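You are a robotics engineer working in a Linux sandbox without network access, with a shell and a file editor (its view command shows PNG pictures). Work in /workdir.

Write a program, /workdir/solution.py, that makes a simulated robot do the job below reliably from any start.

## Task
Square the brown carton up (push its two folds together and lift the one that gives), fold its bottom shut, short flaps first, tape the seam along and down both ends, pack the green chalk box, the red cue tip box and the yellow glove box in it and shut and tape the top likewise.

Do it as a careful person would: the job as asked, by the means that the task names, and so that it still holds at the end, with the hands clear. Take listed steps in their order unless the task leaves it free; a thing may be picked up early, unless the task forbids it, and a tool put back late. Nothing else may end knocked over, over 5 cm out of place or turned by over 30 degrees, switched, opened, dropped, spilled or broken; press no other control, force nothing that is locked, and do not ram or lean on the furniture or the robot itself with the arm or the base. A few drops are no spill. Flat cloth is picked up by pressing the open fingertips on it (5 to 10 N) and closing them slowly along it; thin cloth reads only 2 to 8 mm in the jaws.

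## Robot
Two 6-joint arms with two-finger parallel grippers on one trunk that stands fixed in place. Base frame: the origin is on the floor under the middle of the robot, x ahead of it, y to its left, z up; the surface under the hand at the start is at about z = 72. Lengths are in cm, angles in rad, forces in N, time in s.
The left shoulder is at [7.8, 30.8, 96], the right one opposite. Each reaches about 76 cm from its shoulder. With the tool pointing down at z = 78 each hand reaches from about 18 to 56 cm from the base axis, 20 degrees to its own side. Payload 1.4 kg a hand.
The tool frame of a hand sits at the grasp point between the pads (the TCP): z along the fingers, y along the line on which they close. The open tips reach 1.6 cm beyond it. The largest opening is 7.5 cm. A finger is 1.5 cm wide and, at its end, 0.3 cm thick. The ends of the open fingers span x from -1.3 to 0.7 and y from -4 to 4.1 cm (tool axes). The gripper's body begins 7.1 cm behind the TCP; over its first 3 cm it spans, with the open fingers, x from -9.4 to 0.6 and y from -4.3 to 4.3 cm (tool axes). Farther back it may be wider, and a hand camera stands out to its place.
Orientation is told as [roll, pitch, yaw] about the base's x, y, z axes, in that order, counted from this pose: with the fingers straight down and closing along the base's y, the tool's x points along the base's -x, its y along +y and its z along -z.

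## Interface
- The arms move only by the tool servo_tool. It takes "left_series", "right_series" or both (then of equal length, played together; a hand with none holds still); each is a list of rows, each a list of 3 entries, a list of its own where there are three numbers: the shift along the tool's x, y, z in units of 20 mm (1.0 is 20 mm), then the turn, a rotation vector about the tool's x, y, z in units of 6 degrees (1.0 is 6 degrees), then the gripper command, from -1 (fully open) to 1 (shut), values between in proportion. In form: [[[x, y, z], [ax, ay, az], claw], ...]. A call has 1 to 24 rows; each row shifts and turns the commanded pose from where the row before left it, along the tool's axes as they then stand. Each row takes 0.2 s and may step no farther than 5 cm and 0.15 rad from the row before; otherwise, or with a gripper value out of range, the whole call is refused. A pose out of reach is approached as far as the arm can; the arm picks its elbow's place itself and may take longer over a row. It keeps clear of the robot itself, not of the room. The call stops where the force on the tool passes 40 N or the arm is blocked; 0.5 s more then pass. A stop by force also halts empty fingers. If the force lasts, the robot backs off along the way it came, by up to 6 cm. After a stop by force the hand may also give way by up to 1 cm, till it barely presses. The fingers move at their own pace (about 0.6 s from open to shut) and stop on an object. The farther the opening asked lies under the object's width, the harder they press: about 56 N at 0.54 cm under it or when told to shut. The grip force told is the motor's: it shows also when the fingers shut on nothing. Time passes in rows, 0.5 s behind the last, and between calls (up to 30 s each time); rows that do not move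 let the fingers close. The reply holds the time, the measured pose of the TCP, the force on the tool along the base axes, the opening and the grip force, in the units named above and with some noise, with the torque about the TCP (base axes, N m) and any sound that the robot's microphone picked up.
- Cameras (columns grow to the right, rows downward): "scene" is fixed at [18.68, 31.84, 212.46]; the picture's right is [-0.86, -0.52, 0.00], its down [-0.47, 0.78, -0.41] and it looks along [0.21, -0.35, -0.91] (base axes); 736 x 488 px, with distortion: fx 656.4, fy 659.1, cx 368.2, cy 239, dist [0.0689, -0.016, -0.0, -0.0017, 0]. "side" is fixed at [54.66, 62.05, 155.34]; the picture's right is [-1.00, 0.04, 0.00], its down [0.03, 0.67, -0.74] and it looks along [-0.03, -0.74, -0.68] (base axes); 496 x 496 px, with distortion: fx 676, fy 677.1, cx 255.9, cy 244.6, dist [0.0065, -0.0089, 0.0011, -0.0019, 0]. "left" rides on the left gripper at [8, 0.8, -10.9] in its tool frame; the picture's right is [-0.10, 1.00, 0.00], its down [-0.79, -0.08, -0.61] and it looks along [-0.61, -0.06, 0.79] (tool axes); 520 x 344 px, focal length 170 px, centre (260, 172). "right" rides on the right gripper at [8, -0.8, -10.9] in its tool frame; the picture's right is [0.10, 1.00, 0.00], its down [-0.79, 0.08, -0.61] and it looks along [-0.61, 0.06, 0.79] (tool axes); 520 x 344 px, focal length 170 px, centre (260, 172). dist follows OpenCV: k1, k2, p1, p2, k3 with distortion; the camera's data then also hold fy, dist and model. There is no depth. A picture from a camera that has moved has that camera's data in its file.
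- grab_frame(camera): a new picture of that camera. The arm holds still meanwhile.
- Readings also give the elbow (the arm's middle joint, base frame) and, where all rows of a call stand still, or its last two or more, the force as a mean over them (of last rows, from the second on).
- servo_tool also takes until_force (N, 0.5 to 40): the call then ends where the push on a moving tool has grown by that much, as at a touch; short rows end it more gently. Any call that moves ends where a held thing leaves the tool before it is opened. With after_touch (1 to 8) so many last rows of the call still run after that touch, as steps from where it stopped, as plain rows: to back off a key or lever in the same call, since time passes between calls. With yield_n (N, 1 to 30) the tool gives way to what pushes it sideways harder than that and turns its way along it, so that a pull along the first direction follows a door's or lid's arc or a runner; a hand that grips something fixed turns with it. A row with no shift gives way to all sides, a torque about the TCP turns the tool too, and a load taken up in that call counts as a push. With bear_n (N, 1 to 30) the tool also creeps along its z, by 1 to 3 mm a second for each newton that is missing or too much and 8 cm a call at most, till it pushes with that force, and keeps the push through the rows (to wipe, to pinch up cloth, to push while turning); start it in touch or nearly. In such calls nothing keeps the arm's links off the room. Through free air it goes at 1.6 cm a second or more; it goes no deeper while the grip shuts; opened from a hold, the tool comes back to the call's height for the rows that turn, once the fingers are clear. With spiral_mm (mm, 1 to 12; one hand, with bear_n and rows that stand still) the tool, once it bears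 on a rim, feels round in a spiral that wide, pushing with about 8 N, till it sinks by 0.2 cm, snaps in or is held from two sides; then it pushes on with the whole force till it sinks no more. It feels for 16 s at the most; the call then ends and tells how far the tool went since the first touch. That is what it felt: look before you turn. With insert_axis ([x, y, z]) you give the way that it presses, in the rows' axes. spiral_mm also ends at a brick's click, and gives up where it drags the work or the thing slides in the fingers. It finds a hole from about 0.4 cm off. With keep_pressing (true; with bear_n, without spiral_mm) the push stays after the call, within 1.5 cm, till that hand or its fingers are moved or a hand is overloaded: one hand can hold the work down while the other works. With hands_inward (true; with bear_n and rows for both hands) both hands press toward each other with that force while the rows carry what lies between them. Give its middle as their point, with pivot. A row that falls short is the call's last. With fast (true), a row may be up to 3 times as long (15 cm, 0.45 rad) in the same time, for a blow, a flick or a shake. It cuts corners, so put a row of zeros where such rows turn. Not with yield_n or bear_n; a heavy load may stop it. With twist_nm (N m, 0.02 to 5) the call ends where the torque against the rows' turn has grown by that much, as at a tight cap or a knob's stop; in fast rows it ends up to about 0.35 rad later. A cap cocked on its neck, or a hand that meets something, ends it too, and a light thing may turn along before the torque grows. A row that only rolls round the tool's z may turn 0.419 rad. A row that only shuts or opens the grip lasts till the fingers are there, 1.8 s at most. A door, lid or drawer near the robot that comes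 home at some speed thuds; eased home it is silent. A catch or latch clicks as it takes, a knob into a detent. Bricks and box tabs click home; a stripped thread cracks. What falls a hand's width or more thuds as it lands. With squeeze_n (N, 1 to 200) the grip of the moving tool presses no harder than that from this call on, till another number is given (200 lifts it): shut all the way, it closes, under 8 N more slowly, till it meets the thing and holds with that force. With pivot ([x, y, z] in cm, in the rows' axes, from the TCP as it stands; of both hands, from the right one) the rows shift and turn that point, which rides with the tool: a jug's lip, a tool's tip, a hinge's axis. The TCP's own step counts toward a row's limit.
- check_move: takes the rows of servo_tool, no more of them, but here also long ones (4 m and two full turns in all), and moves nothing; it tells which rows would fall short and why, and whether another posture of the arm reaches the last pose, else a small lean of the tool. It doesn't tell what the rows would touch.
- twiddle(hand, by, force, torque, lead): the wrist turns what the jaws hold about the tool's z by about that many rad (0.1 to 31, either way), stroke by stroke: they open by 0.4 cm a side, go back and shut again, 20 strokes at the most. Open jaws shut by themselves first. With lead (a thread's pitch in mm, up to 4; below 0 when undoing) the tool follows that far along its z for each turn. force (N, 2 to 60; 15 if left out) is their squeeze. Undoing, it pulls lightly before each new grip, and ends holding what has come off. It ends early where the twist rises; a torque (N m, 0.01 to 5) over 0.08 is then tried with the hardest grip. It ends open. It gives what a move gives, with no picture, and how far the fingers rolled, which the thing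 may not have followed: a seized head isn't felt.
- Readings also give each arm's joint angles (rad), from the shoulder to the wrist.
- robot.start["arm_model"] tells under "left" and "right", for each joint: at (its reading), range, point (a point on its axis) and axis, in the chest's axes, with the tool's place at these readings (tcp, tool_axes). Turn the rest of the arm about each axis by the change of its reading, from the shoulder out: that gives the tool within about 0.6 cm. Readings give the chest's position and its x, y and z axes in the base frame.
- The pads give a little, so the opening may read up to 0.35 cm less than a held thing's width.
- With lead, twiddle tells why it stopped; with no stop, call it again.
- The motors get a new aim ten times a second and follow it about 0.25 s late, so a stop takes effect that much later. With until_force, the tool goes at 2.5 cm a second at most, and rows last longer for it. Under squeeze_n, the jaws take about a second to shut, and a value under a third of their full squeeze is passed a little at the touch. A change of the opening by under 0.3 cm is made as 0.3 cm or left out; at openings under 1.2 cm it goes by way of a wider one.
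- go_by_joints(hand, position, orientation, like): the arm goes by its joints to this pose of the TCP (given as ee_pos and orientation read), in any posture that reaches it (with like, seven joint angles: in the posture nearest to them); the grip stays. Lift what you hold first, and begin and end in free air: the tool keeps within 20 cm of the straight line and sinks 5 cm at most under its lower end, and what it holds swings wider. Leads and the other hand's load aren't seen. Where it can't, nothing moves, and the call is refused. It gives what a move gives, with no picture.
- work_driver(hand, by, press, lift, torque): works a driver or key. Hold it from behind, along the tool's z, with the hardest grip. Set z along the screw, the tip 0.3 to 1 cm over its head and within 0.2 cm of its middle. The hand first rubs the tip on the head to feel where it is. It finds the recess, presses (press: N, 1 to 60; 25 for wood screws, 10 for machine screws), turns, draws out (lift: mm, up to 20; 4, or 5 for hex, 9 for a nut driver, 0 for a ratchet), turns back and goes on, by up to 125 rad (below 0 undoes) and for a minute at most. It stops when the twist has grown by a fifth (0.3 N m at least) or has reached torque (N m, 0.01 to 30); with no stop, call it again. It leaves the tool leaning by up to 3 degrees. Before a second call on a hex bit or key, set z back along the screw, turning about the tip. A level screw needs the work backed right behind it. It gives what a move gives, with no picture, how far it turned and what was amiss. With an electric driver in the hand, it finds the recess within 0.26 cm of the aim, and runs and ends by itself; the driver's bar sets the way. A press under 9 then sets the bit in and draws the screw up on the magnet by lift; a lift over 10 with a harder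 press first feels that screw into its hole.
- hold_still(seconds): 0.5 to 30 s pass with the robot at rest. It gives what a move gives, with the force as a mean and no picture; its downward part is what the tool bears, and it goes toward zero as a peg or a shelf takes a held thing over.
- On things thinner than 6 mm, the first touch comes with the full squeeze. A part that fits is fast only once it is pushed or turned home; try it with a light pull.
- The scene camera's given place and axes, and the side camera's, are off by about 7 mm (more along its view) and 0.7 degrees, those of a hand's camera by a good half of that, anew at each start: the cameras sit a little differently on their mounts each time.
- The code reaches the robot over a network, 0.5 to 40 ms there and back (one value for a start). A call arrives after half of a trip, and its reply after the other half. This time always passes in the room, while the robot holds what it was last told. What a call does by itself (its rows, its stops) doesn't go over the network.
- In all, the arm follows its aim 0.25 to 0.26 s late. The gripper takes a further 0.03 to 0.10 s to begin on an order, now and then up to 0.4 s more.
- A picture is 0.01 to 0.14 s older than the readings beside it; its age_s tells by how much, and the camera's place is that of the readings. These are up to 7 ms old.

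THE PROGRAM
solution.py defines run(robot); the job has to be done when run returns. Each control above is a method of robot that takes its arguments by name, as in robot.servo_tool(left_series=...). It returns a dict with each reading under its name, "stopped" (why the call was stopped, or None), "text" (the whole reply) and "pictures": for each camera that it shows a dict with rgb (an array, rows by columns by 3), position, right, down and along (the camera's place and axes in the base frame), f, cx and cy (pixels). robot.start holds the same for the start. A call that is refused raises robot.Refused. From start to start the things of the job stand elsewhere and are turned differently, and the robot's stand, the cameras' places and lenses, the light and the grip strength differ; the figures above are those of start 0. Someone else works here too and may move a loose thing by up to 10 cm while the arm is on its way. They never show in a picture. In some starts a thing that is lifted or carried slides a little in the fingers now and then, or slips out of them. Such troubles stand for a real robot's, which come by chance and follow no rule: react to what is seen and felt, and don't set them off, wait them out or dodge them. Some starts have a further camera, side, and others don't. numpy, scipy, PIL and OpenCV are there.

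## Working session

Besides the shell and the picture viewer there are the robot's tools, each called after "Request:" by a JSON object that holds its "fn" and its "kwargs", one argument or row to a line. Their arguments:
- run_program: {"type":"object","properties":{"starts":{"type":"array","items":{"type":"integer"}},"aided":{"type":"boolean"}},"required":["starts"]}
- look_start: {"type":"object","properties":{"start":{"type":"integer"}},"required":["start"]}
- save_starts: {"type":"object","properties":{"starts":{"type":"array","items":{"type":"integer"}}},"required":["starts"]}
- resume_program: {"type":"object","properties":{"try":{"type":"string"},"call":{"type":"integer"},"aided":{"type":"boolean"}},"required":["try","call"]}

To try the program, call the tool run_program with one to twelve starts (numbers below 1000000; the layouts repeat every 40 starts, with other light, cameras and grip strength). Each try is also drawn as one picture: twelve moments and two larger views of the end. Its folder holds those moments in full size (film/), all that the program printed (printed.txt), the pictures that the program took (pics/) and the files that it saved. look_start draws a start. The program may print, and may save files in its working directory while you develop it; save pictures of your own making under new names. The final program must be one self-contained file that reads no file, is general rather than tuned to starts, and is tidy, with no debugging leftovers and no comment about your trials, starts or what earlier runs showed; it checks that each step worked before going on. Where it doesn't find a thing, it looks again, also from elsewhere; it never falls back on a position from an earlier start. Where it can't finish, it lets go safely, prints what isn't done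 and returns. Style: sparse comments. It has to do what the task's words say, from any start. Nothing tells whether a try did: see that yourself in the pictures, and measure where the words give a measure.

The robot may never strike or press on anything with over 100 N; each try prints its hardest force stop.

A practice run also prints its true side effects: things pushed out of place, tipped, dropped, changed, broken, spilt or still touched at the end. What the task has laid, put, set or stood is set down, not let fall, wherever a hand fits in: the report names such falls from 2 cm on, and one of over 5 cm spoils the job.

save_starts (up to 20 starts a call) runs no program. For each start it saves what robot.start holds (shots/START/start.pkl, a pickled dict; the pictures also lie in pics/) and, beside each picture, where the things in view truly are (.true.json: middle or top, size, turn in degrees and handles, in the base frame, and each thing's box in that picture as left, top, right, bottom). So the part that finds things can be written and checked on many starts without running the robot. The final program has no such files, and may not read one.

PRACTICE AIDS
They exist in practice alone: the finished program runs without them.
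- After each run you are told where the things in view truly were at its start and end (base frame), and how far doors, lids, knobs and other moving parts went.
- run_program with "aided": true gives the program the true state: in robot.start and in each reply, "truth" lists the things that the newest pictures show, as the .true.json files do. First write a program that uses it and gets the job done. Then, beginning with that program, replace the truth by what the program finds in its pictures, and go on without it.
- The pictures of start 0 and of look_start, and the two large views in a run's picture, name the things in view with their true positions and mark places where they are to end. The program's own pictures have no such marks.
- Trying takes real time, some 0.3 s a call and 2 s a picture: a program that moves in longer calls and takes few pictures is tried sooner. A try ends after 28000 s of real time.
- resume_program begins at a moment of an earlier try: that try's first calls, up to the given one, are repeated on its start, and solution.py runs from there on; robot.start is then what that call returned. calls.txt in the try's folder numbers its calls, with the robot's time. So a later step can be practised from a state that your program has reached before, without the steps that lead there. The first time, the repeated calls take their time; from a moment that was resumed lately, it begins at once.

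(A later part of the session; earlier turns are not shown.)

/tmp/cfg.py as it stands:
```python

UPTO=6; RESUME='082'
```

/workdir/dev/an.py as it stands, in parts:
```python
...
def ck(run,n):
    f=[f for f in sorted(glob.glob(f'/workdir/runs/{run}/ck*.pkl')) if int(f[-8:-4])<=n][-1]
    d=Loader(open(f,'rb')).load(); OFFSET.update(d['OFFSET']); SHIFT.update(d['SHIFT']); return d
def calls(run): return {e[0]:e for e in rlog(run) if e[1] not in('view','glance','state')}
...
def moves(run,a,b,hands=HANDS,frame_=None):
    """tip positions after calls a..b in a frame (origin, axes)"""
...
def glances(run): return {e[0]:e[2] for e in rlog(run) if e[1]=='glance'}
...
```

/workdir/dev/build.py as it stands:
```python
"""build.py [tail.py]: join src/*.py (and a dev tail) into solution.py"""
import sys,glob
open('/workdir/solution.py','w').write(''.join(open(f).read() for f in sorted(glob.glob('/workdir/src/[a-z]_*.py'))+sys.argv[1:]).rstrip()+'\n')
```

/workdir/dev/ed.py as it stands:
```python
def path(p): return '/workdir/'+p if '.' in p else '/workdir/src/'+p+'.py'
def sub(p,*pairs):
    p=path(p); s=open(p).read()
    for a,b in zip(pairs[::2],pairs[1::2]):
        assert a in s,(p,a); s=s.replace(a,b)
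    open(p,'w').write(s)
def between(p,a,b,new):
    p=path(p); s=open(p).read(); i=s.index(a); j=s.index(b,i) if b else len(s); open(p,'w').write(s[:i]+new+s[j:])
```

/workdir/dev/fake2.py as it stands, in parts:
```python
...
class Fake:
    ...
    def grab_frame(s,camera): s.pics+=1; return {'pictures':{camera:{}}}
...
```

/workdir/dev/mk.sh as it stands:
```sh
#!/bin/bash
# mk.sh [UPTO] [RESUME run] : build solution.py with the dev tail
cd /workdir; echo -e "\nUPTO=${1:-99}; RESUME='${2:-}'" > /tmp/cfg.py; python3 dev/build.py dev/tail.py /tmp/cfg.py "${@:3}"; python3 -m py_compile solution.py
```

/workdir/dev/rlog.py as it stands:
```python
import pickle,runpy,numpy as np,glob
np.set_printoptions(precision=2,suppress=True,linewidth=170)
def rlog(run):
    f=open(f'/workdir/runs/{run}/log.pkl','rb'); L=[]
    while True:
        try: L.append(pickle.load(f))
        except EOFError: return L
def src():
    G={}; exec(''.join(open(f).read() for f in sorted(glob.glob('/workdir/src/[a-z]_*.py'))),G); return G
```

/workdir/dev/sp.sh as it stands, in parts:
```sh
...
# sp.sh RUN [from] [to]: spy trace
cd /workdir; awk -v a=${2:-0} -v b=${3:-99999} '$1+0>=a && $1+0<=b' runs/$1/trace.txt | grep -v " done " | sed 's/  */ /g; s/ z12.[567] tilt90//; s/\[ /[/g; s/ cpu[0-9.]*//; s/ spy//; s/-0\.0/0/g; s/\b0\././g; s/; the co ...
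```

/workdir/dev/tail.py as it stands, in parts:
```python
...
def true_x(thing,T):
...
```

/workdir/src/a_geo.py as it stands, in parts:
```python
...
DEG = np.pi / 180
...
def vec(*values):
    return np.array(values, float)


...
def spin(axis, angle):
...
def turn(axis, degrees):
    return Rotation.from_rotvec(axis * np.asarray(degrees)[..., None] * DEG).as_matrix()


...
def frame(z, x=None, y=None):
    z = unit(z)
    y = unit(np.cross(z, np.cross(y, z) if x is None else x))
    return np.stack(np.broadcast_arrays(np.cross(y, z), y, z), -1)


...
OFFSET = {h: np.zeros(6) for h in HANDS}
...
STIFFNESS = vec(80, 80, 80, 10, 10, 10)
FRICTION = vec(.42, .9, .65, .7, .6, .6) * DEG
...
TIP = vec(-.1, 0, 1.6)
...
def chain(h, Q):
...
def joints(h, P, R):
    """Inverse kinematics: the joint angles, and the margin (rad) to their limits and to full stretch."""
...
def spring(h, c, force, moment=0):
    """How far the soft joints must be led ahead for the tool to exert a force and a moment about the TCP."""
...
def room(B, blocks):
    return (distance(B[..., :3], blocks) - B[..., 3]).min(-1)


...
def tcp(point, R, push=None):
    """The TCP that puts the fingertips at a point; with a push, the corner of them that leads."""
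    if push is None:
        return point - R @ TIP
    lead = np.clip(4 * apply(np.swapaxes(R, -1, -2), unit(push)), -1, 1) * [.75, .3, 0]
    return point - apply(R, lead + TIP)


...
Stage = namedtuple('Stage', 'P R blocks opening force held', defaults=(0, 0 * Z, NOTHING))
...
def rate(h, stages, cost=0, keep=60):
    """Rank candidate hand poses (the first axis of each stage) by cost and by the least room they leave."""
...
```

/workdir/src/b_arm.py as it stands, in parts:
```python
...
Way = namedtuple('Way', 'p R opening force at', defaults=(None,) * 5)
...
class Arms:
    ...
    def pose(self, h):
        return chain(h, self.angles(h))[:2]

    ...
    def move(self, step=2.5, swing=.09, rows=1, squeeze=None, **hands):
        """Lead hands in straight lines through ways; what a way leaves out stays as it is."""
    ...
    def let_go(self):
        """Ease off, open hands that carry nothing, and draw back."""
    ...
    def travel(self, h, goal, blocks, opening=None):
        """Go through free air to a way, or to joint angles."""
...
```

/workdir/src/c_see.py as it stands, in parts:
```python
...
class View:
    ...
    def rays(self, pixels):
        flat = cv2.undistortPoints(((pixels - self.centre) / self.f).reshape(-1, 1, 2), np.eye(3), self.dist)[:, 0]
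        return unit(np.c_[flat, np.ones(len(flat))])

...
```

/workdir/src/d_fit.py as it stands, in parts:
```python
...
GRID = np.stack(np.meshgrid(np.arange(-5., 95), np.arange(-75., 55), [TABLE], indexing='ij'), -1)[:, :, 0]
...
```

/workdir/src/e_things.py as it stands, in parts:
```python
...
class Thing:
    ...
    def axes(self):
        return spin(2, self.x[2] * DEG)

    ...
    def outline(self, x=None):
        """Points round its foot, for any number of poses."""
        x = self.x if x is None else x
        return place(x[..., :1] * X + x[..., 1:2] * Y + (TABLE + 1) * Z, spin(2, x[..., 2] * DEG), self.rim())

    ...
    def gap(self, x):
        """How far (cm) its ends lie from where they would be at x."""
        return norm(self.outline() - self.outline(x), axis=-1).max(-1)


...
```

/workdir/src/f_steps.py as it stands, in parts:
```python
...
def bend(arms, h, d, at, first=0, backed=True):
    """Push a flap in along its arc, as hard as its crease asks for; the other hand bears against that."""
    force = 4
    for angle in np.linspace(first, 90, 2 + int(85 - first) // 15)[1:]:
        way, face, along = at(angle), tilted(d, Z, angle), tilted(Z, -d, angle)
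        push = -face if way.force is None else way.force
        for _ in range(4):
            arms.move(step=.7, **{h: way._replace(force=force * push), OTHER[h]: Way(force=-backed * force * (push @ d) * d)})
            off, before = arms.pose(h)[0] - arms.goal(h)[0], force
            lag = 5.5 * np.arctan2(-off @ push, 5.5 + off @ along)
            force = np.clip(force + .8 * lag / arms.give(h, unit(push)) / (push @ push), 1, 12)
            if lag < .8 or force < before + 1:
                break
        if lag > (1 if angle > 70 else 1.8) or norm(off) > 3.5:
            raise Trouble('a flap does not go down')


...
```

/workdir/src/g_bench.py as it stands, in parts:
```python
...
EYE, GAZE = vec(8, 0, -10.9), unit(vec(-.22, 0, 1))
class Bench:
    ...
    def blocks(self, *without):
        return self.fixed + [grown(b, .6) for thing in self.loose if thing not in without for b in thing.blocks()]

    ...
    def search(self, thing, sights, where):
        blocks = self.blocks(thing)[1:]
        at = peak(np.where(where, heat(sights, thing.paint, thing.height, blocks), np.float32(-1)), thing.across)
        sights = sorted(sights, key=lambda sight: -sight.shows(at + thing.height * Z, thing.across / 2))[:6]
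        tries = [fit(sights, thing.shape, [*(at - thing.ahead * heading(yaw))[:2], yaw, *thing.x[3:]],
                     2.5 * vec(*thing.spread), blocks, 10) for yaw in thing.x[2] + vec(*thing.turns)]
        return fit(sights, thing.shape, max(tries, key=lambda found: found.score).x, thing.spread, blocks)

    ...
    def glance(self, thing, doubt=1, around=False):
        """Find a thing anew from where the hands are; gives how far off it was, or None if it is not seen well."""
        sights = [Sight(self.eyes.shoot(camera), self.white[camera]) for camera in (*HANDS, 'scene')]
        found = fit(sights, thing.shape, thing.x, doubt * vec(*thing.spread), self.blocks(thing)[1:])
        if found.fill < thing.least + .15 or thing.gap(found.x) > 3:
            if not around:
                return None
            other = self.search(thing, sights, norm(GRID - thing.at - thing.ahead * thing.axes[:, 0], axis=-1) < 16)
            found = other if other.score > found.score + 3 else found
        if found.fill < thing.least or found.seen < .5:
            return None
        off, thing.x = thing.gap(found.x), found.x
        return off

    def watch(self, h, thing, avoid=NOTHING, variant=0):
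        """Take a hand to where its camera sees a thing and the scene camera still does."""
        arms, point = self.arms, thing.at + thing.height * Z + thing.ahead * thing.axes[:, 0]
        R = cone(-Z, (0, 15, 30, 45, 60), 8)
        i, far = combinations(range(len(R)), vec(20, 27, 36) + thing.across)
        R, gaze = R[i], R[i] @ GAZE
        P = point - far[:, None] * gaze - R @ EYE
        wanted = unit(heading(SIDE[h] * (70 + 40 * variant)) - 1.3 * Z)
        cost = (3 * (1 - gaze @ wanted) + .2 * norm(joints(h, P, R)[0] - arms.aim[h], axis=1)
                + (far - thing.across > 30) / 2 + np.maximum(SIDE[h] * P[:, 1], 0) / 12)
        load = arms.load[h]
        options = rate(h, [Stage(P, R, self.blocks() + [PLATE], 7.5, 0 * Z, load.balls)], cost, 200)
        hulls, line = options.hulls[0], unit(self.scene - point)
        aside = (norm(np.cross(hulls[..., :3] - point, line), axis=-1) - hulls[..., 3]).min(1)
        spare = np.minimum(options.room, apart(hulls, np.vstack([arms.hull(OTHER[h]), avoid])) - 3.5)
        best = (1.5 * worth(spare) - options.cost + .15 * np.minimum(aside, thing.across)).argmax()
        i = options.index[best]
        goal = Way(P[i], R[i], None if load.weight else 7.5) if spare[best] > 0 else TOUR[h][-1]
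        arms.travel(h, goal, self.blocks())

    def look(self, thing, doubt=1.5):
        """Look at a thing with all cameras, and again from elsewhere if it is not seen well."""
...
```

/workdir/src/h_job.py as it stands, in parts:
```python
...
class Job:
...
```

View /workdir/v/a.jpg

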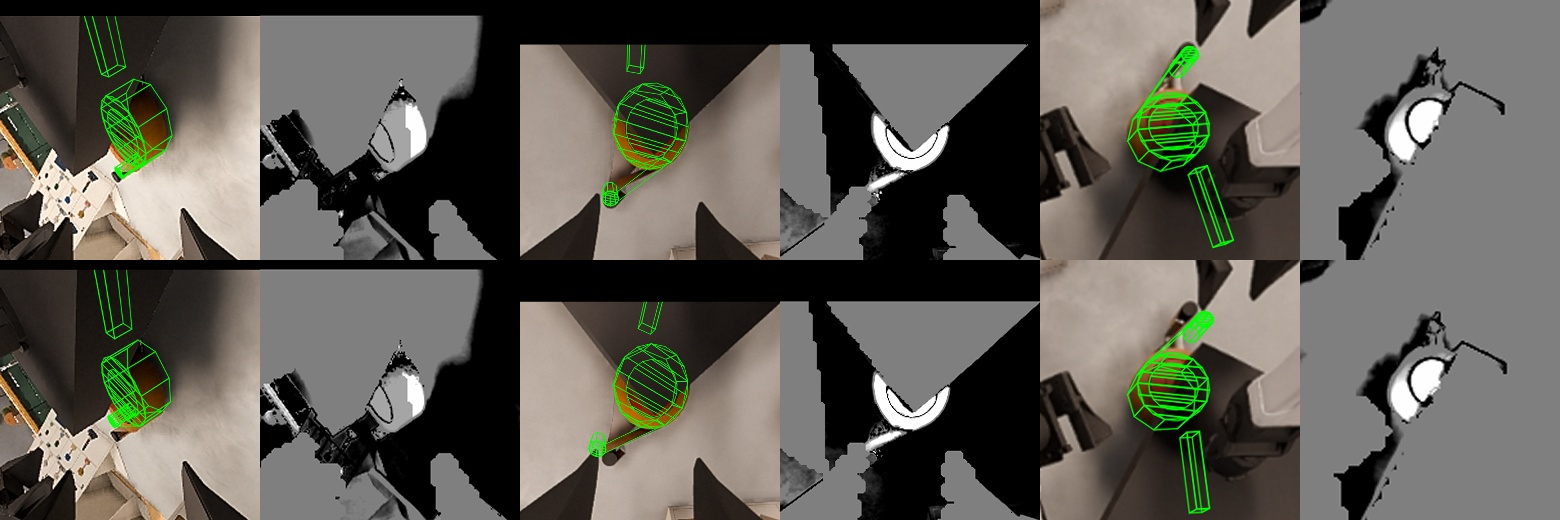

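```bash
cd /workdir && dev/py - <<'E'
from ed import *
sub('g_bench','''        if found.fill < thing.least + .15 or thing.gap(found.x) > 3:
            if not around:
                return None
            other = self.search(thing, sights, norm(GRID - thing.at - thing.ahead * thing.axes[:, 0], axis=-1) < 16)
            found = other if other.score > found.score + 3 else found
        if found.fill < thing.least or found.seen < .5:
''','''        if around and (found.fill < thing.least + .15 or thing.gap(found.x) > 3):
            other = self.search(thing, sights, norm(GRID - thing.at - thing.ahead * thing.axes[:, 0], axis=-1) < 16)
            found = other if other.score > found.score + 3 else found
        if found.fill < thing.least or found.seen < .5 or thing.gap(found.x) > 3 and not around:
''','''        cost = (3 * (1 - gaze @ wanted) + .2 * norm(joints(h, P, R)[0] - arms.aim[h], axis=1)
''','''        rays = (thing.outline() + thing.height / 2 * Z - P[:, None]) @ R - EYE
        missed = (abs(np.arctan2(-rays[..., 0], rays[..., 2]) / DEG - 11) > 17).mean(1)
        cost = (3 * (1 - gaze @ wanted) + .2 * norm(joints(h, P, R)[0] - arms.aim[h], axis=1) + 4 * missed
''')
E
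dev/all.sh 99 11 10 2>&1 | cut -c1-500; cat dev/all.sh
```

```text
         ~~~~^^
         ~~~~^^
    return f(job,thing,p)
    return f(job,thing,p)
    try: step()
    try: step()
  File "/workdir/dev/dry.py", line 53, in perform
  File "/workdir/dev/dry.py", line 53, in perform
  File "/workdir/dev/dry.py", line 59, in one
  File "/workdir/dev/dry.py", line 59, in one
  File "<string>", line 1305, in bend
  File "<string>", line 1305, in bend
  File "<string>", line 1354, in push
  File "<string>", line 1354, in push
  File "<string>", line 1363, in act
  File "<string>", line 1363, in act
  File "<string>", line 1877, in perform
  File "<string>", line 1877, in perform
  File "<string>", line 1882, in step
  File "<string>", line 1882, in step
  File "<string>", line 1894, in until
  File "<string>", line 1894, in until
  File "<string>", line 2109, in act
  File "<string>", line 2109, in act
  File "<string>", line 2112, in fold
  File "<string>", line 2112, in fold
 t137 pics21 cpu10 squar:0.4 overf:3.0 stand:2.7 short:2.2 
 t155 pics27 cpu5 squar:0.5 overf:2.2 stand:0.7 shift:3.0 short:1.2 
TypeError: The numpy boolean negative, the `-` operator, is not supported, use the `~` operator or the logical_not function instead.
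TypeError: The numpy boolean negative, the `-` operator, is not supported, use the `~` operator or the logical_not function instead.
10 CRASH folding its bottom shutlast):
11 CRASH folding its bottom shutlast):
#!/bin/bash
# all.sh UPTO starts... : dry runs on both cpus
cd /workdir; export UPTO=$1; shift; printf '%s\n' "$@" | xargs -P2 -n1 dev/py dev/dry.py 2>&1 | sort -n
```

```bash
cd /workdir && sed -i 's/force=-backed \* force \* (push @ d) \* d/force=-force * backed * (push @ d) * d/' src/f_steps.py && dev/all.sh 99 11 10 2>&1 | cut -c1-500 && dev/mk.sh 99 090 && ls runs/090_start11/ck*|tail -2
```

```text
10 ok t885 pics147 cpu24 squar:0.4 overf:3.0 stand:2.7 short:2.2 long:2.8 long:2.7 nudgi:3.0 takin:1.4 tapin:0.1 turni:2.7 shift:3.0 slidig:3.0 packig:1.9 packir:1.9 slidiy:3.0 slidiy:3.0 packiy:0.6 shift:2.5 short:2.3 long:2.8 long:2.7 takin:1.4 tapin:0.1 nudgi:3.0 
11 ok t877 pics153 cpu19 squar:0.5 overf:2.2 stand:0.7 shift:3.0 short:1.2 long:2.8 long:2.4 nudgi:1.1 takin:1.7 tapin:-0.5 turni:3.0 packig:1.9 slidir:2.9 packir:0.7 shift:2.6 slidiy:2.5 packiy:0.5 shift:3.0 short:2.2 long:2.6 long:2.7 takin:1.7 tapin:-0.1 nudgi:2.1 nudgi:2.3 
runs/090_start11/ck0481.pkl
runs/090_start11/ck0504.pkl
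```

```bash
cd /workdir && (nohup dev/all.sh 99 $(seq 0 39) > /tmp/dry1.txt 2>&1 &) ; echo started
```

```text
started
```

Request:
{"fn": "resume_program", "kwargs": {
  "try": "090_start11",
  "call": 504,
  "aided": true
}}

```text
start 11: the program ran to its end; ended at 1420 s after 302 calls; force stops 1, the hardest at 102 N; side effects: none; picture: runs/091_start11/film.png
truly, at the start (base frame, cm): brown carton middle [42.1, -15.2, 72.2], turned -135.0 degrees; green chalk box middle [47.4, 15.3, 73.4], turned -54.0 degrees; brown carton inside top [38.9, -12.0, 79.8], turned -135.0 degrees; red cue tip box middle [55.6, 9.1, 73.5], turned 52.0 degrees; yellow glove box middle [67.4, -4.5, 73.7], turned -157.0 degrees; brown carton back wall middle [31.5, -25.8, 73.1], turned to 178.0 degrees (shut 90.0, open 0.0); brown carton back bottom flap middle [25.2, -19.5, 73.1], turned to 0.0 degrees (shut 90.0, open 0.0); brown carton front bottom flap middle [35.8, -8.9, 72.2], turned to 0.0 degrees (shut 90.0, open 0.0); brown carton left wall middle [44.6, -12.7, 72.8], turned to 2.0 degrees (shut 90.0, open 0.0); brown carton back top flap middle [37.8, -32.1, 73.1], turned to 0.0 degrees (shut 90.0, open 0.0); brown carton left bottom flap middle [38.6, -6.7, 72.8], turned to 0.0 degrees (shut 90.0, open 0.0); brown carton front top flap middle [48.4, -21.5, 72.2], turned to 0.0 degrees (shut 90.0, open 0.0); brown carton left top flap middle [50.6, -18.7, 72.8], turned to 0.0 degrees (shut 90.0, open 0.0); red tape gun middle [12.6, -38.8, 74.9], turned -45.0 degrees; carton leaflet middle [60.7, -44.5, 85.3], turned -135.0 degrees
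truly, at the end (base frame, cm): brown carton middle [40.3, -10.7, 77.2], turned 136.0 degrees; green chalk box middle [49.4, -4.5, 74.1], turned -42.0 degrees; red cue tip box middle [42.6, -6.7, 74.1], turned 139.0 degrees; yellow glove box middle [45.0, -4.4, 77.3], turned -129.0 degrees; brown carton right top flap middle [40.2, 0.3, 81.8], turned to 91.0 degrees (shut 90.0, open 0.0); brown carton right wall middle [37.3, 2.8, 77.2], turned to 87.5 degrees (shut 90.0, open 0.0); brown carton back top flap middle [47.8, -1.9, 82.3], turned to 90.3 degrees (shut 90.0, open 0.0); brown carton front top flap middle [42.9, -7.9, 82.3], turned to 90.3 degrees (shut 90.0, open 0.0); red tape gun middle [13.5, -39.2, 74.9], turned -48.0 degrees; brown carton left top flap middle [50.6, -10.1, 81.9], turned to 90.1 degrees (shut 90.0, open 0.0); brown carton back wall middle [50.5, 0.8, 77.2], turned to 92.5 degrees (shut 90.0, open 0.0); brown carton right bottom flap middle [40.2, 0.3, 72.5], turned to 89.7 degrees (shut 90.0, open 0.0); carton leaflet middle [60.8, -44.5, 85.3], turned -135.0 degrees; brown carton left wall middle [53.5, -12.7, 77.2], turned to 87.5 degrees (shut 90.0, open 0.0); brown carton back bottom flap middle [47.8, -1.9, 72.2], turned to 90.0 degrees (shut 90.0, open 0.0); brown carton front bottom flap middle [42.9, -7.9, 72.2], turned to 90.0 degrees (shut 90.0, open 0.0)
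truly, parts that move: brown carton back wall turns from 90 (shut) to 0 (open) degrees: 178 at the start, 92.5 to 178 on the way, 92.5 at the end; brown carton back bottom flap turns from 90 (shut) to 0 (open) degrees: 0 at the start, 0 to 90.3 on the way, 90 at the end; brown carton front bottom flap turns from 90 (shut) to 0 (open) degrees: 0 at the start, 0 to 90.3 on the way, 90 at the end; brown carton left wall turns from 90 (shut) to 0 (open) degrees: 2 at the start, 2 to 87.5 on the way, 87.5 at the end; brown carton back top flap turns from 90 (shut) to 0 (open) degrees: 0 at the start, 0 to 90.3 on the way, 90.3 at the end; brown carton left bottom flap turns from 90 (shut) to 0 (open) degrees: 0 at the start, 0 to 91.4 on the way, 89.7 at the end; brown carton front top flap turns from 90 (shut) to 0 (open) degrees: 0 at the start, 0 to 90.3 on the way, 90.3 at the end; brown carton left top flap turns from 90 (shut) to 0 (open) degrees: 0 at the start, -0.3 to 146.3 on the way, 90.1 at the end
Trouble: stopped in row 15 (right hand): the force on the tool passed its limit at 102 N (the readings are from after the stop); the commanded pose is now the measured one
END t1420
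```

```bash
cd /workdir && sed 's/  */ /g; s/ cpu[0-9.]*//' runs/091_start11/trace.txt | grep -v " done \| ACT " | cut -c1-170
```

```text
 504 885 STEP 6 packing the green box
 509 890 see green box off0.7 [47.1 16.1 125.6] err [-0.3 0.8 -0.4] z1.4 tilt0 f0.78/1.9
 509 890 plan shifting left room3.0
 514 897 see carton off0.2 [47.9 -2.6 143.8 3.1 0.0 0.0 0.0 -0.0] err [-0.2 0.5 0.8 0.2 0.0 -1.1 -1.3 -2.1] z5.2 tilt90 f0.94/2.2
 525 914 see carton off1.4 [42.1 -3.3 142.5 2.2 0.0 0.0 0.0 -0.0] err [0.0 0.4 0.5 0.1 0.9 -1.0 -1.3 -2.1] z5.2 tilt90 f0.97/3.0
 525 914 plan packing left room2.0
 529 919 see green box off0.5 [47.5 15.8 125.7] err [0.1 0.5 -0.3] z1.4 tilt0 f0.95/0.8
 537 940 STEP 7 packing the red box
 542 947 see red box off0.7 [55.7 10.1 50.0] err [0.1 1.0 -2.0] z1.5 tilt0 f0.71/1.9
 542 947 plan shifting left room2.9
 547 955 see carton off0.2 [42.2 -3.4 142.2 1.9 0.0 0.0 0.0 -0.0] err [0.1 0.2 0.2 -0.2 0.9 -1.0 -1.3 -2.1] z5.2 tilt90 f0.84/2.2
 558 973 see carton off1.1 [35.6 -5.2 141.4 0.8 0.0 0.0 0.0 -0.0] err [-0.2 0.4 0.4 -1.4 1.4 -1.0 -1.3 -2.1] z5.2 tilt90 f0.84/3.0
 558 973 plan packing left room1.5
 563 981 see red box off0.6 [55.7 9.6 50.9] err [0.1 0.5 -1.1] z1.5 tilt0 f0.83/0.9
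 563 981 plan packing left room1.1
 572 1005 STEP 8 packing the yellow box
 577 1012 see yellow box off1.6 [68.0 -4.1 30.6] err [0.3 0.8 3.6] z1.7 tilt0 f0.76/3.1
 577 1012 plan sliding right room2.7
 581 1016 see yellow box off0.6 [67.6 -4.4 28.2] err [-0.1 0.5 1.2] z1.7 tilt0 f0.76/2.2
 581 1016 plan sliding right room3.0
 585 1023 ! [('stopped', 'stopped in row 15 (right hand): the force on the tool passed its limit at 102 N (the readings are from after the stop); the commanded pose is no
 585 1023 TROUBLE stopped in row 15 (right hand): the force on the tool passed its limit at 102 N (the readings are from after the stop); the commanded pose is now the me
 595 1033 see yellow box off0.8 [68.4 -4.1 28.4] err [-0.0 0.5 2.4] z1.7 tilt0 f0.75/3.0
 595 1033 plan sliding right room3.0
 600 1041 see yellow box off0.5 [68.2 -4.3 26.3] err [-0.2 0.3 0.3] z1.7 tilt0 f0.75/2.1
 609 1056 see yellow box off0.6 [55.7 -16.9 27.8] err [-0.3 0.2 0.8] z1.7 tilt0 f0.55/2.4
 609 1056 plan packing right room0.6
 614 1063 see yellow box off0.4 [55.8 -16.6 27.8] err [-0.2 0.5 0.8] z1.7 tilt0 f0.47/1.4
 622 1083 STEP 9 folding its top shut
 622 1083 plan shifting left room2.6
 628 1094 see carton off0.1 [35.6 -5.2 141.7 2.5 0.0 0.0 0.0 -0.0] err [-0.1 0.4 0.7 0.6 1.5 -1.0 -1.3 -2.1] z5.2 tilt90 f0.59/2.6
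 640 1115 see carton off1.7 [45.4 -4.9 137.3 3.2 0.0 0.0 0.0 -0.0] err [0.2 0.3 0.3 1.3 -1.5 -1.0 -1.3 -2.1] z5.2 tilt90 f0.81/3.0
 640 1115 plan folding_shorts left right room1.2
 645 1122 see carton off0.2 [45.5 -4.8 137.8 2.5 0.0 0.0 0.0 -0.1] err [0.2 0.4 0.8 0.5 -1.5 -1.0 -1.3 -2.2] z5.2 tilt90 f0.87/2.4
 676 1172 see carton off1.1 [45.7 -4.2 135.9 3.2 92.0 92.0 0.0 -0.1] err [0.0 0.5 -0.1 1.3 0.9 4.2 -0.7 -2.6] z5.2 tilt90 f0.84/2.8
 676 1172 plan folding_long left right room2.6
 682 1184 see carton off0.3 [45.6 -4.5 135.6 2.7 92.0 92.0 0.0 -0.1] err [-0.0 0.2 -0.4 0.8 0.9 4.2 -0.7 -2.6] z5.2 tilt90 f0.93/1.7
 700 1215 see carton off0.4 [45.8 -4.1 135.5 3.0 92.0 92.0 42.1 -0.1] err [0.1 0.5 0.5 0.4 0.9 4.2 -4.4 -2.6] z5.2 tilt90 f0.89/2.9
 700 1215 plan folding_long right left room2.7
 706 1224 see carton off0.3 [45.6 -4.0 135.2 0.7 92.0 92.0 44.8 -0.1] err [-0.1 0.6 0.2 -2.0 0.9 4.2 -1.7 -2.6] z5.2 tilt90 f0.90/1.7
 723 1252 see carton off1.1 [45.5 -4.7 136.7 1.7 92.0 92.0 42.3 45.5] err [0.1 0.4 -0.3 -0.6 0.9 3.3 -4.2 -6.9] z5.2 tilt90 f0.88/3.0
 723 1252 STEP 10 taping its top
 728 1258 see tape gun off0.4 [37.0 -41.5 -63.7] err [-0.0 0.1 0.3] z2.9 tilt0 f0.56/2.6
 728 1258 plan taking right room2.4
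 734 1271 see tape gun off0.7 [37.4 -41.1 -62.7] err [0.4 0.4 1.3] z2.9 tilt0 f0.84/1.3
 734 1271 plan taking right room2.3
 739 1280 plan taping left right room-0.3
 745 1290 see carton off0.3 [45.7 -4.5 136.7 2.2 92.0 92.0 44.8 45.9] err [0.3 0.6 -0.3 -0.0 0.9 3.3 -1.7 -6.5] z5.2 tilt90 f0.86/1.0
 747 1299 ! [('heard', 'rip')]
 750 1302 ! [('heard', 'rip')]
 751 1305 ! [('heard', 'rip')]
 752 1307 ! [('heard', 'rip')]
 755 1321 ! [('heard', 'rip, rip, rip')]
 756 1326 ! [('heard', 'rip, rip')]
 757 1329 ! [('heard', 'rip, snap')]
 766 1348 see carton off0.4 [45.5 -4.3 136.0 2.6 92.0 92.0 88.2 89.6] err [0.1 0.7 0.0 0.1 1.0 1.9 -2.1 -0.7] z5.2 tilt90 f0.95/2.1
 772 1361 STEP 11 putting the tape gun back
 777 1367 see tape gun off0.3 [37.2 -41.3 -62.9] err [-0.1 0.4 0.1] z2.9 tilt0 f0.60/2.3
 777 1367 plan nudging right room2.2
 781 1372 see tape gun off0.2 [37.3 -41.3 -62.5] err [0.0 0.3 0.5] z2.9 tilt0 f0.85/1.5
 790 1390 see tape gun off1.8 [20.4 -40.5 -48.9] err [-0.0 0.6 0.1] z2.9 tilt0 f0.60/2.3
 790 1390 plan nudging right room1.7
 794 1396 see tape gun off0.5 [20.3 -40.7 -48.1] err [-0.1 0.3 0.9] z2.9 tilt0 f0.70/1.4
 803 1409 see tape gun off1.4 [16.7 -41.0 -48.9] err [0.0 0.4 -0.9] z2.9 tilt0 f0.51/1.8
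 803 1409 STEP 12 drawing the hands back
 806 1420 END
```

```bash
cd /workdir; cat > /tmp/t.py <<'E'
from an import *
run='091_start11'; g=glances(run)[581]; o=[v for k,v in g['T'].items() if k=='yellow glove box'][0]; print(o['centre'],o['yaw'])
A=spin(2,26*DEG); moves(run,582,586,['right'],(vec(*o['centre'][:2],72),A))
C=calls(run); print([len(C[n][2].get('right_series',[])) for n in range(582,587)])
for e in rlog(run):
    if e[1]=='state' and 582<=e[0]<=585: a,s=e[2]['right'][:2]; c=chain('right',a); d=chain('right',s+OFFSET['right']); print(e[0],'aim',(c.P+c.R@TIP-vec(*o['centre'][:2],72))@A,'sent',(d.P+d.R@TIP-vec(*o['centre'][:2],72))@A,e[2]['right'][3][:3]@A)
o=glances(run)[595]['T']['yellow glove box']; print(o['centre'],o['yaw'])
moves(run,601,605,['right'],(vec(*o['centre'][:2],72),A))
E
dev/py /tmp/t.py
```

```text
[67.7, -4.9, 73.7] -153.0
582 1017  r tip[0.16 1.66 5.84] F[10. -2. -2.] w0.0
583 1018  r tip[0.14 1.67 4.98] F[-5. -0.  3.] w0.0
584 1020  r tip[0.05 1.51 3.61] F[-5.  1. 11.] w0.0
585 1023  r tip[-10.21  -1.44   0.59] F[-4.  1.  2.] w0.0
586 1024  r tip[-10.18  -1.45   0.63] F[-5.  1.  1.] w0.0
right z [ 0.6   0.31 -0.74] x [-0.63 -0.38 -0.67]
[2, 2, 6, 24, 4]
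582 aim [0.59 1.54 6.49] sent [0.81 1.85 7.19] [0. 0. 0.]
583 aim [0.59 1.54 4.79] sent [0.21 1.93 3.48] [0. 0. 0.]
584 aim [0.59 1.54 3.99] sent [-5.74  2.13 -4.85] [ 0.  0. -9.]
585 aim [-10.21  -1.44   0.59] sent [-10.21  -1.44   0.59] [0. 0. 0.]
[68.4, -4.6, 73.7] -154.0
601 1042  r tip[-0.    1.73  4.93] F[-12.   4.   4.] w0.0
602 1044  r tip[-0.13  1.8   3.43] F[-11.   1.  11.] w0.0
603 1049  r tip[-17.16  -4.37   3.54] F[6. 0. 6.] w0.0
604 1051  r tip[-16.76  -4.47   6.54] F[ 4. -1. -3.] w0.0
605 1054  r tip[-16.8   -4.44   6.62] F[ 5. -2. -4.] w0.0
right z [ 0.75  0.44 -0.49] x [-0.27  0.88  0.38]
```

```bash
cd /workdir && cat > /tmp/t.py <<'E'
from an import *
def force(h,sent,act,drag):
    Q=act; c=chain(h,Q); S=np.array([spring(h,c,e) for e in np.eye(3)]).T   # dq = S F
    dq=sent+OFFSET[h]-act-FRICTION*drag; W=STIFFNESS**.5
    F=np.linalg.lstsq(S*W[:,None],dq*W,rcond=None)[0]; Cm=np.array([(chain(h,Q+S[:,k]*.1).P-c.P)*10 for k in range(3)]).T
    return F,(dq-S@F)/DEG,Cm
for run,ns,yaw in (('091_start11',(584,602,603),26),('091_start11',(783,784,785,796,797,798),0),('090_start11',(341,342,343,357,358,371,372),0)):
  ck(run,9999); A=spin(2,yaw*DEG)
  for e in rlog(run):
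    if e[1]=='state' and e[0] in ns:
        a,s,d,w,act,_=e[2]['right']; F,res,Cm=force('right',s,act,d); print(e[0],'ff',w[:3]@A,'F',F@A,'lag',(chain('right',act).P-chain('right',a).P)@A,'res',np.round(res,1))
        if e[0] in(584,602): print(A.T@Cm@A)
E
dev/py /tmp/t.py
```

```text
584 ff [ 0.  0. -9.] F [ 1.79  0.14 -9.81] lag [-0.53 -0.03 -0.36] res [-0.2  0.8 -2.1  2.1 -0.6  0.2]
[[ 0.52 -0.06  0.55]
 [-0.06  0.82 -0.02]
 [ 0.55 -0.02  0.87]]
602 ff [ 0.  0. -9.] F [ 0.61  0.26 -8.76] lag [-0.27 -0.08 -0.47] res [-0.1  0.3 -0.3 -0.1 -0.4 -0. ]
[[ 0.3  -0.13  0.35]
 [-0.13  0.72  0.  ]
 [ 0.35  0.    0.91]]
603 ff [-4.68 -1.75 -9.  ] F [-3.23 -1.36 -8.98] lag [-0.44  0.05 -0.36] res [-0.   0.1 -0.3  0.5 -0.3 -0.3]
783 ff [ 0.  0. -8.] F [-0.04 -0.14 -7.44] lag [-0.04  0.07 -0.09] res [-0.1 -0.2  0.3 -0.3 -0.3 -0.2]
784 ff [-3.    0.04 -8.  ] F [ -3.1   -0.53 -11.17] lag [-0.19  0.19  0.2 ] res [-0.2  0.1 -0.1  0.2 -0.5 -1.1]
785 ff [0. 0. 0.] F [-0.73  0.25  0.36] lag [ 0.54 -0.27 -0.02] res [-0.1  0.1 -0.1  0.1 -0.2 -0.3]
796 ff [ 0.  0. -8.] F [-0.23 -0.53 -9.14] lag [0.   0.23 0.09] res [-0.3 -0.1  0.1 -0.1 -0.3 -0. ]
797 ff [-2.99 -0.18 -8.  ] F [ -3.19  -0.43 -10.92] lag [-0.02  0.04  0.2 ] res [-0.3 -0.1  0.1 -0.  -0.5 -0.8]
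798 ff [0. 0. 0.] F [-0.63  0.41 -0.22] lag [ 0.49 -0.38  0.02] res [-0.2 -0.2  0.2 -0.1 -0.3 -0. ]
341 ff [ 0.  0. -8.] F [ -0.17  -0.74 -10.74] lag [-0.16  0.24  0.15] res [-0.4  0.1 -0.1  0.2 -0.4  0.1]
343 ff [ 2.97 -0.39 -8.  ] F [ 3.38  0.98 -7.22] lag [-0.21 -0.7  -0.13] res [-0.  -0.   0.  -0.  -0.  -0.1]
357 ff [ 0.  0. -8.] F [ 0.59  0.19 -7.9 ] lag [-0.48  0.02 -0.1 ] res [-0.1  0.2 -0.3  0.4 -0.2 -0.1]
358 ff [-0.16 -3.   -8.  ] F [-0.22 -3.3  -7.63] lag [-0.12  0.21 -0.09] res [-0.2  0.   0.   0.2 -0.4  1.2]
371 ff [ 0.  0. -8.] F [ 0.35 -0.32 -7.92] lag [-0.42  0.25 -0.09] res [-0.1  0.1 -0.1  0.1 -0.1  0.2]
372 ff [ 0.  3. -8.] F [ 0.41  3.35 -8.2 ] lag [-0.36 -0.13  0.03] res [-0.1  0.  -0.1 -0.1 -0.1  0.9]
```

```bash
cd /workdir && cat > /tmp/x.py <<'E'
def exp(job):
    arms,bench=job.arms,job.bench; box=bench.boxes[0]; h='left'; sign=1
    def tx():
        L.grab_frame(camera='side'); L.grab_frame(camera=h); return true_x(box,L.T)[0]
    bench.look(box); err=box.x-tx()
    for l,a in [(0,0)]+[(l,a) for l in (12,25,42,58) for a in (0,45,90,135,180)]:
        box.x=tx()+err; g=vec(np.sin(l*DEG)*np.cos(a*DEG),np.sin(l*DEG)*np.sin(a*DEG),np.cos(l*DEG))
        R0=frame(g,x=vec(1,.01,0)).T; R=np.concatenate([turn(Z,np.arange(0,360,10))@frame(-Z,x=X)@frame(g*[1,s,1],x=vec(1,.01,0)).T for s in (1,-1)])
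        pull=box.axes[:,0]*np.sign(box.axes[:,0]@(vec(47,15,72)-box.at)); P=tcp(box.at+box.height*Z-pull,R,-Z); bl=bench.blocks(box)
        o=rate(h,[Stage(P+2.5*Z,R,bl),Stage(P+Z,R,bl+box.blocks(),0,-9*Z),Stage(P+2.5*pull,R,bl,0,-9*Z+5*pull)],.3*norm(joints(h,P,R)[0]-arms.aim[h],axis=1),1); i=o.index[0]
        if o.room[0]<.2: print(l,a,'no room'); continue
        try:
            arms.travel(h,Way(P[i]+2.5*Z,R[i],0),bench.blocks()); x0=tx(); p=P[i]
            arms.move(step=1,left=Way(p+.8*Z)); arms.move(step=.4,left=Way(p,force=-9*Z)); q0=arms.pose(h)[0]
            arms.move(step=.9,left=[Way(force=-9*Z+4*pull),Way(p+2.5*pull)]); q1=arms.pose(h)[0]
            arms.move(left=[Way(force=-6*Z),Way(p+2.5*pull+.7*Z,force=0*Z),Way(p+2.5*pull+3*Z)])
            print('l%d a%d tip %.1f box %.1f z%.1f'%(l,a,(q1-q0)@pull,(tx()-x0)[:2]@pull[:2],(q1-p)[2]))
        except Trouble as e: print(l,a,str(e)[:80]); arms.let_go()
Job.steps=lambda j:[('a',None),('exp',lambda:exp(j))]
E
dev/mk.sh 2 082 /tmp/x.py
```

```text
(no output)
```

Request:
{"fn": "resume_program", "kwargs": {
  "try": "082_start11",
  "call": 52,
  "aided": true
}}

```text
start 11: the program ran to its end; ended at 277 s after 232 calls; force stops 0; side effects: none; picture: runs/092_start11/film.png
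truly, at the start (base frame, cm): brown carton middle [42.1, -15.2, 72.2], turned -135.0 degrees; green chalk box middle [47.4, 15.3, 73.4], turned -54.0 degrees; brown carton inside top [38.9, -12.0, 79.8], turned -135.0 degrees; red cue tip box middle [55.6, 9.1, 73.5], turned 52.0 degrees; yellow glove box middle [67.4, -4.5, 73.7], turned -157.0 degrees; brown carton back wall middle [31.5, -25.8, 73.1], turned to 178.0 degrees (shut 90.0, open 0.0); brown carton back bottom flap middle [25.2, -19.5, 73.1], turned to 0.0 degrees (shut 90.0, open 0.0); brown carton front bottom flap middle [35.8, -8.9, 72.2], turned to 0.0 degrees (shut 90.0, open 0.0); brown carton left wall middle [44.6, -12.7, 72.8], turned to 2.0 degrees (shut 90.0, open 0.0); brown carton back top flap middle [37.8, -32.1, 73.1], turned to 0.0 degrees (shut 90.0, open 0.0); brown carton left bottom flap middle [38.6, -6.7, 72.8], turned to 0.0 degrees (shut 90.0, open 0.0); brown carton front top flap middle [48.4, -21.5, 72.2], turned to 0.0 degrees (shut 90.0, open 0.0); brown carton left top flap middle [50.6, -18.7, 72.8], turned to 0.0 degrees (shut 90.0, open 0.0); red tape gun middle [12.6, -38.8, 74.9], turned -45.0 degrees; carton leaflet middle [60.7, -44.5, 85.3], turned -135.0 degrees
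truly, at the end (base frame, cm): brown carton middle [42.1, -15.2, 72.2], turned -135.0 degrees; green chalk box middle [49.4, 18.0, 73.4], turned -52.0 degrees; brown carton inside top [38.9, -12.0, 79.8], turned -135.0 degrees; red cue tip box middle [57.1, 7.7, 73.5], turned 44.0 degrees; yellow glove box middle [67.4, -4.5, 73.7], turned -157.0 degrees; brown carton left wall middle [44.6, -12.7, 72.8], turned to 2.0 degrees (shut 90.0, open 0.0); brown carton left bottom flap middle [38.6, -6.7, 72.8], turned to 0.0 degrees (shut 90.0, open 0.0); brown carton left top flap middle [50.6, -18.7, 72.8], turned to 0.0 degrees (shut 90.0, open 0.0); brown carton front bottom flap middle [35.8, -8.9, 72.2], turned to 0.0 degrees (shut 90.0, open 0.0); brown carton front top flap middle [48.4, -21.5, 72.2], turned to 0.0 degrees (shut 90.0, open 0.0); brown carton back wall middle [31.5, -25.8, 73.1], turned to 178.0 degrees (shut 90.0, open 0.0); brown carton back bottom flap middle [25.2, -19.5, 73.1], turned to 0.0 degrees (shut 90.0, open 0.0); brown carton back top flap middle [37.8, -32.1, 73.1], turned to 0.0 degrees (shut 90.0, open 0.0); carton leaflet middle [60.7, -44.5, 85.3], turned -135.0 degrees
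truly, parts that move: brown carton back wall turns from 90 (shut) to 0 (open) degrees: 178 at the start, 178 to 178 on the way, 178 at the end; brown carton back bottom flap turns from 90 (shut) to 0 (open) degrees: 0 at the start, 0 to 0 on the way, 0 at the end; brown carton front bottom flap turns from 90 (shut) to 0 (open) degrees: 0 at the start, 0 to 0 on the way, 0 at the end; brown carton left wall turns from 90 (shut) to 0 (open) degrees: 2 at the start, 2 to 2 on the way, 2 at the end; brown carton back top flap turns from 90 (shut) to 0 (open) degrees: 0 at the start, 0 to 0 on the way, 0 at the end; brown carton left bottom flap turns from 90 (shut) to 0 (open) degrees: 0 at the start, 0 to 0 on the way, 0 at the end; brown carton front top flap turns from 90 (shut) to 0 (open) degrees: 0 at the start, 0 to 0 on the way, 0 at the end; brown carton left top flap turns from 90 (shut) to 0 (open) degrees: 0 at the start, 0 to 0 on the way, 0 at the end
l0 a0 tip 3.4 box 3.0 z-0.3
l12 a0 tip 2.8 box 2.4 z-0.3
l12 a45 tip 3.7 box 3.4 z-0.3
12 90 left hand: left hand out of reach, approached as far as the arm can: row 1 (row 
12 135 left hand out of reach, approached as far as the arm can: row 1 (row 1: the arm 
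l12 a180 tip 3.5 box 3.0 z-0.3
l25 a0 tip 2.6 box 2.4 z-0.3
l25 a45 tip 3.1 box 2.9 z-0.3
l25 a90 tip 2.7 box 2.2 z-0.5
l25 a135 tip 3.9 box 3.8 z-0.6
l25 a180 tip 3.0 box 2.7 z-0.4
l42 a0 tip 3.0 box 2.8 z-0.3
l42 a45 tip 2.5 box 2.1 z-0.5
l42 a90 tip 2.8 box 2.4 z-0.5
l42 a135 tip 3.3 box 3.3 z-0.5
l42 a180 tip 3.0 box 2.9 z-0.6
l58 a0 tip 3.2 box 0.0 z-0.3
l58 a45 tip 3.4 box 0.5 z-0.3
l58 a90 tip 3.3 box 2.2 z-0.4
l58 a135 tip 2.9 box 2.6 z-0.5
58 180 no room
END t276
```

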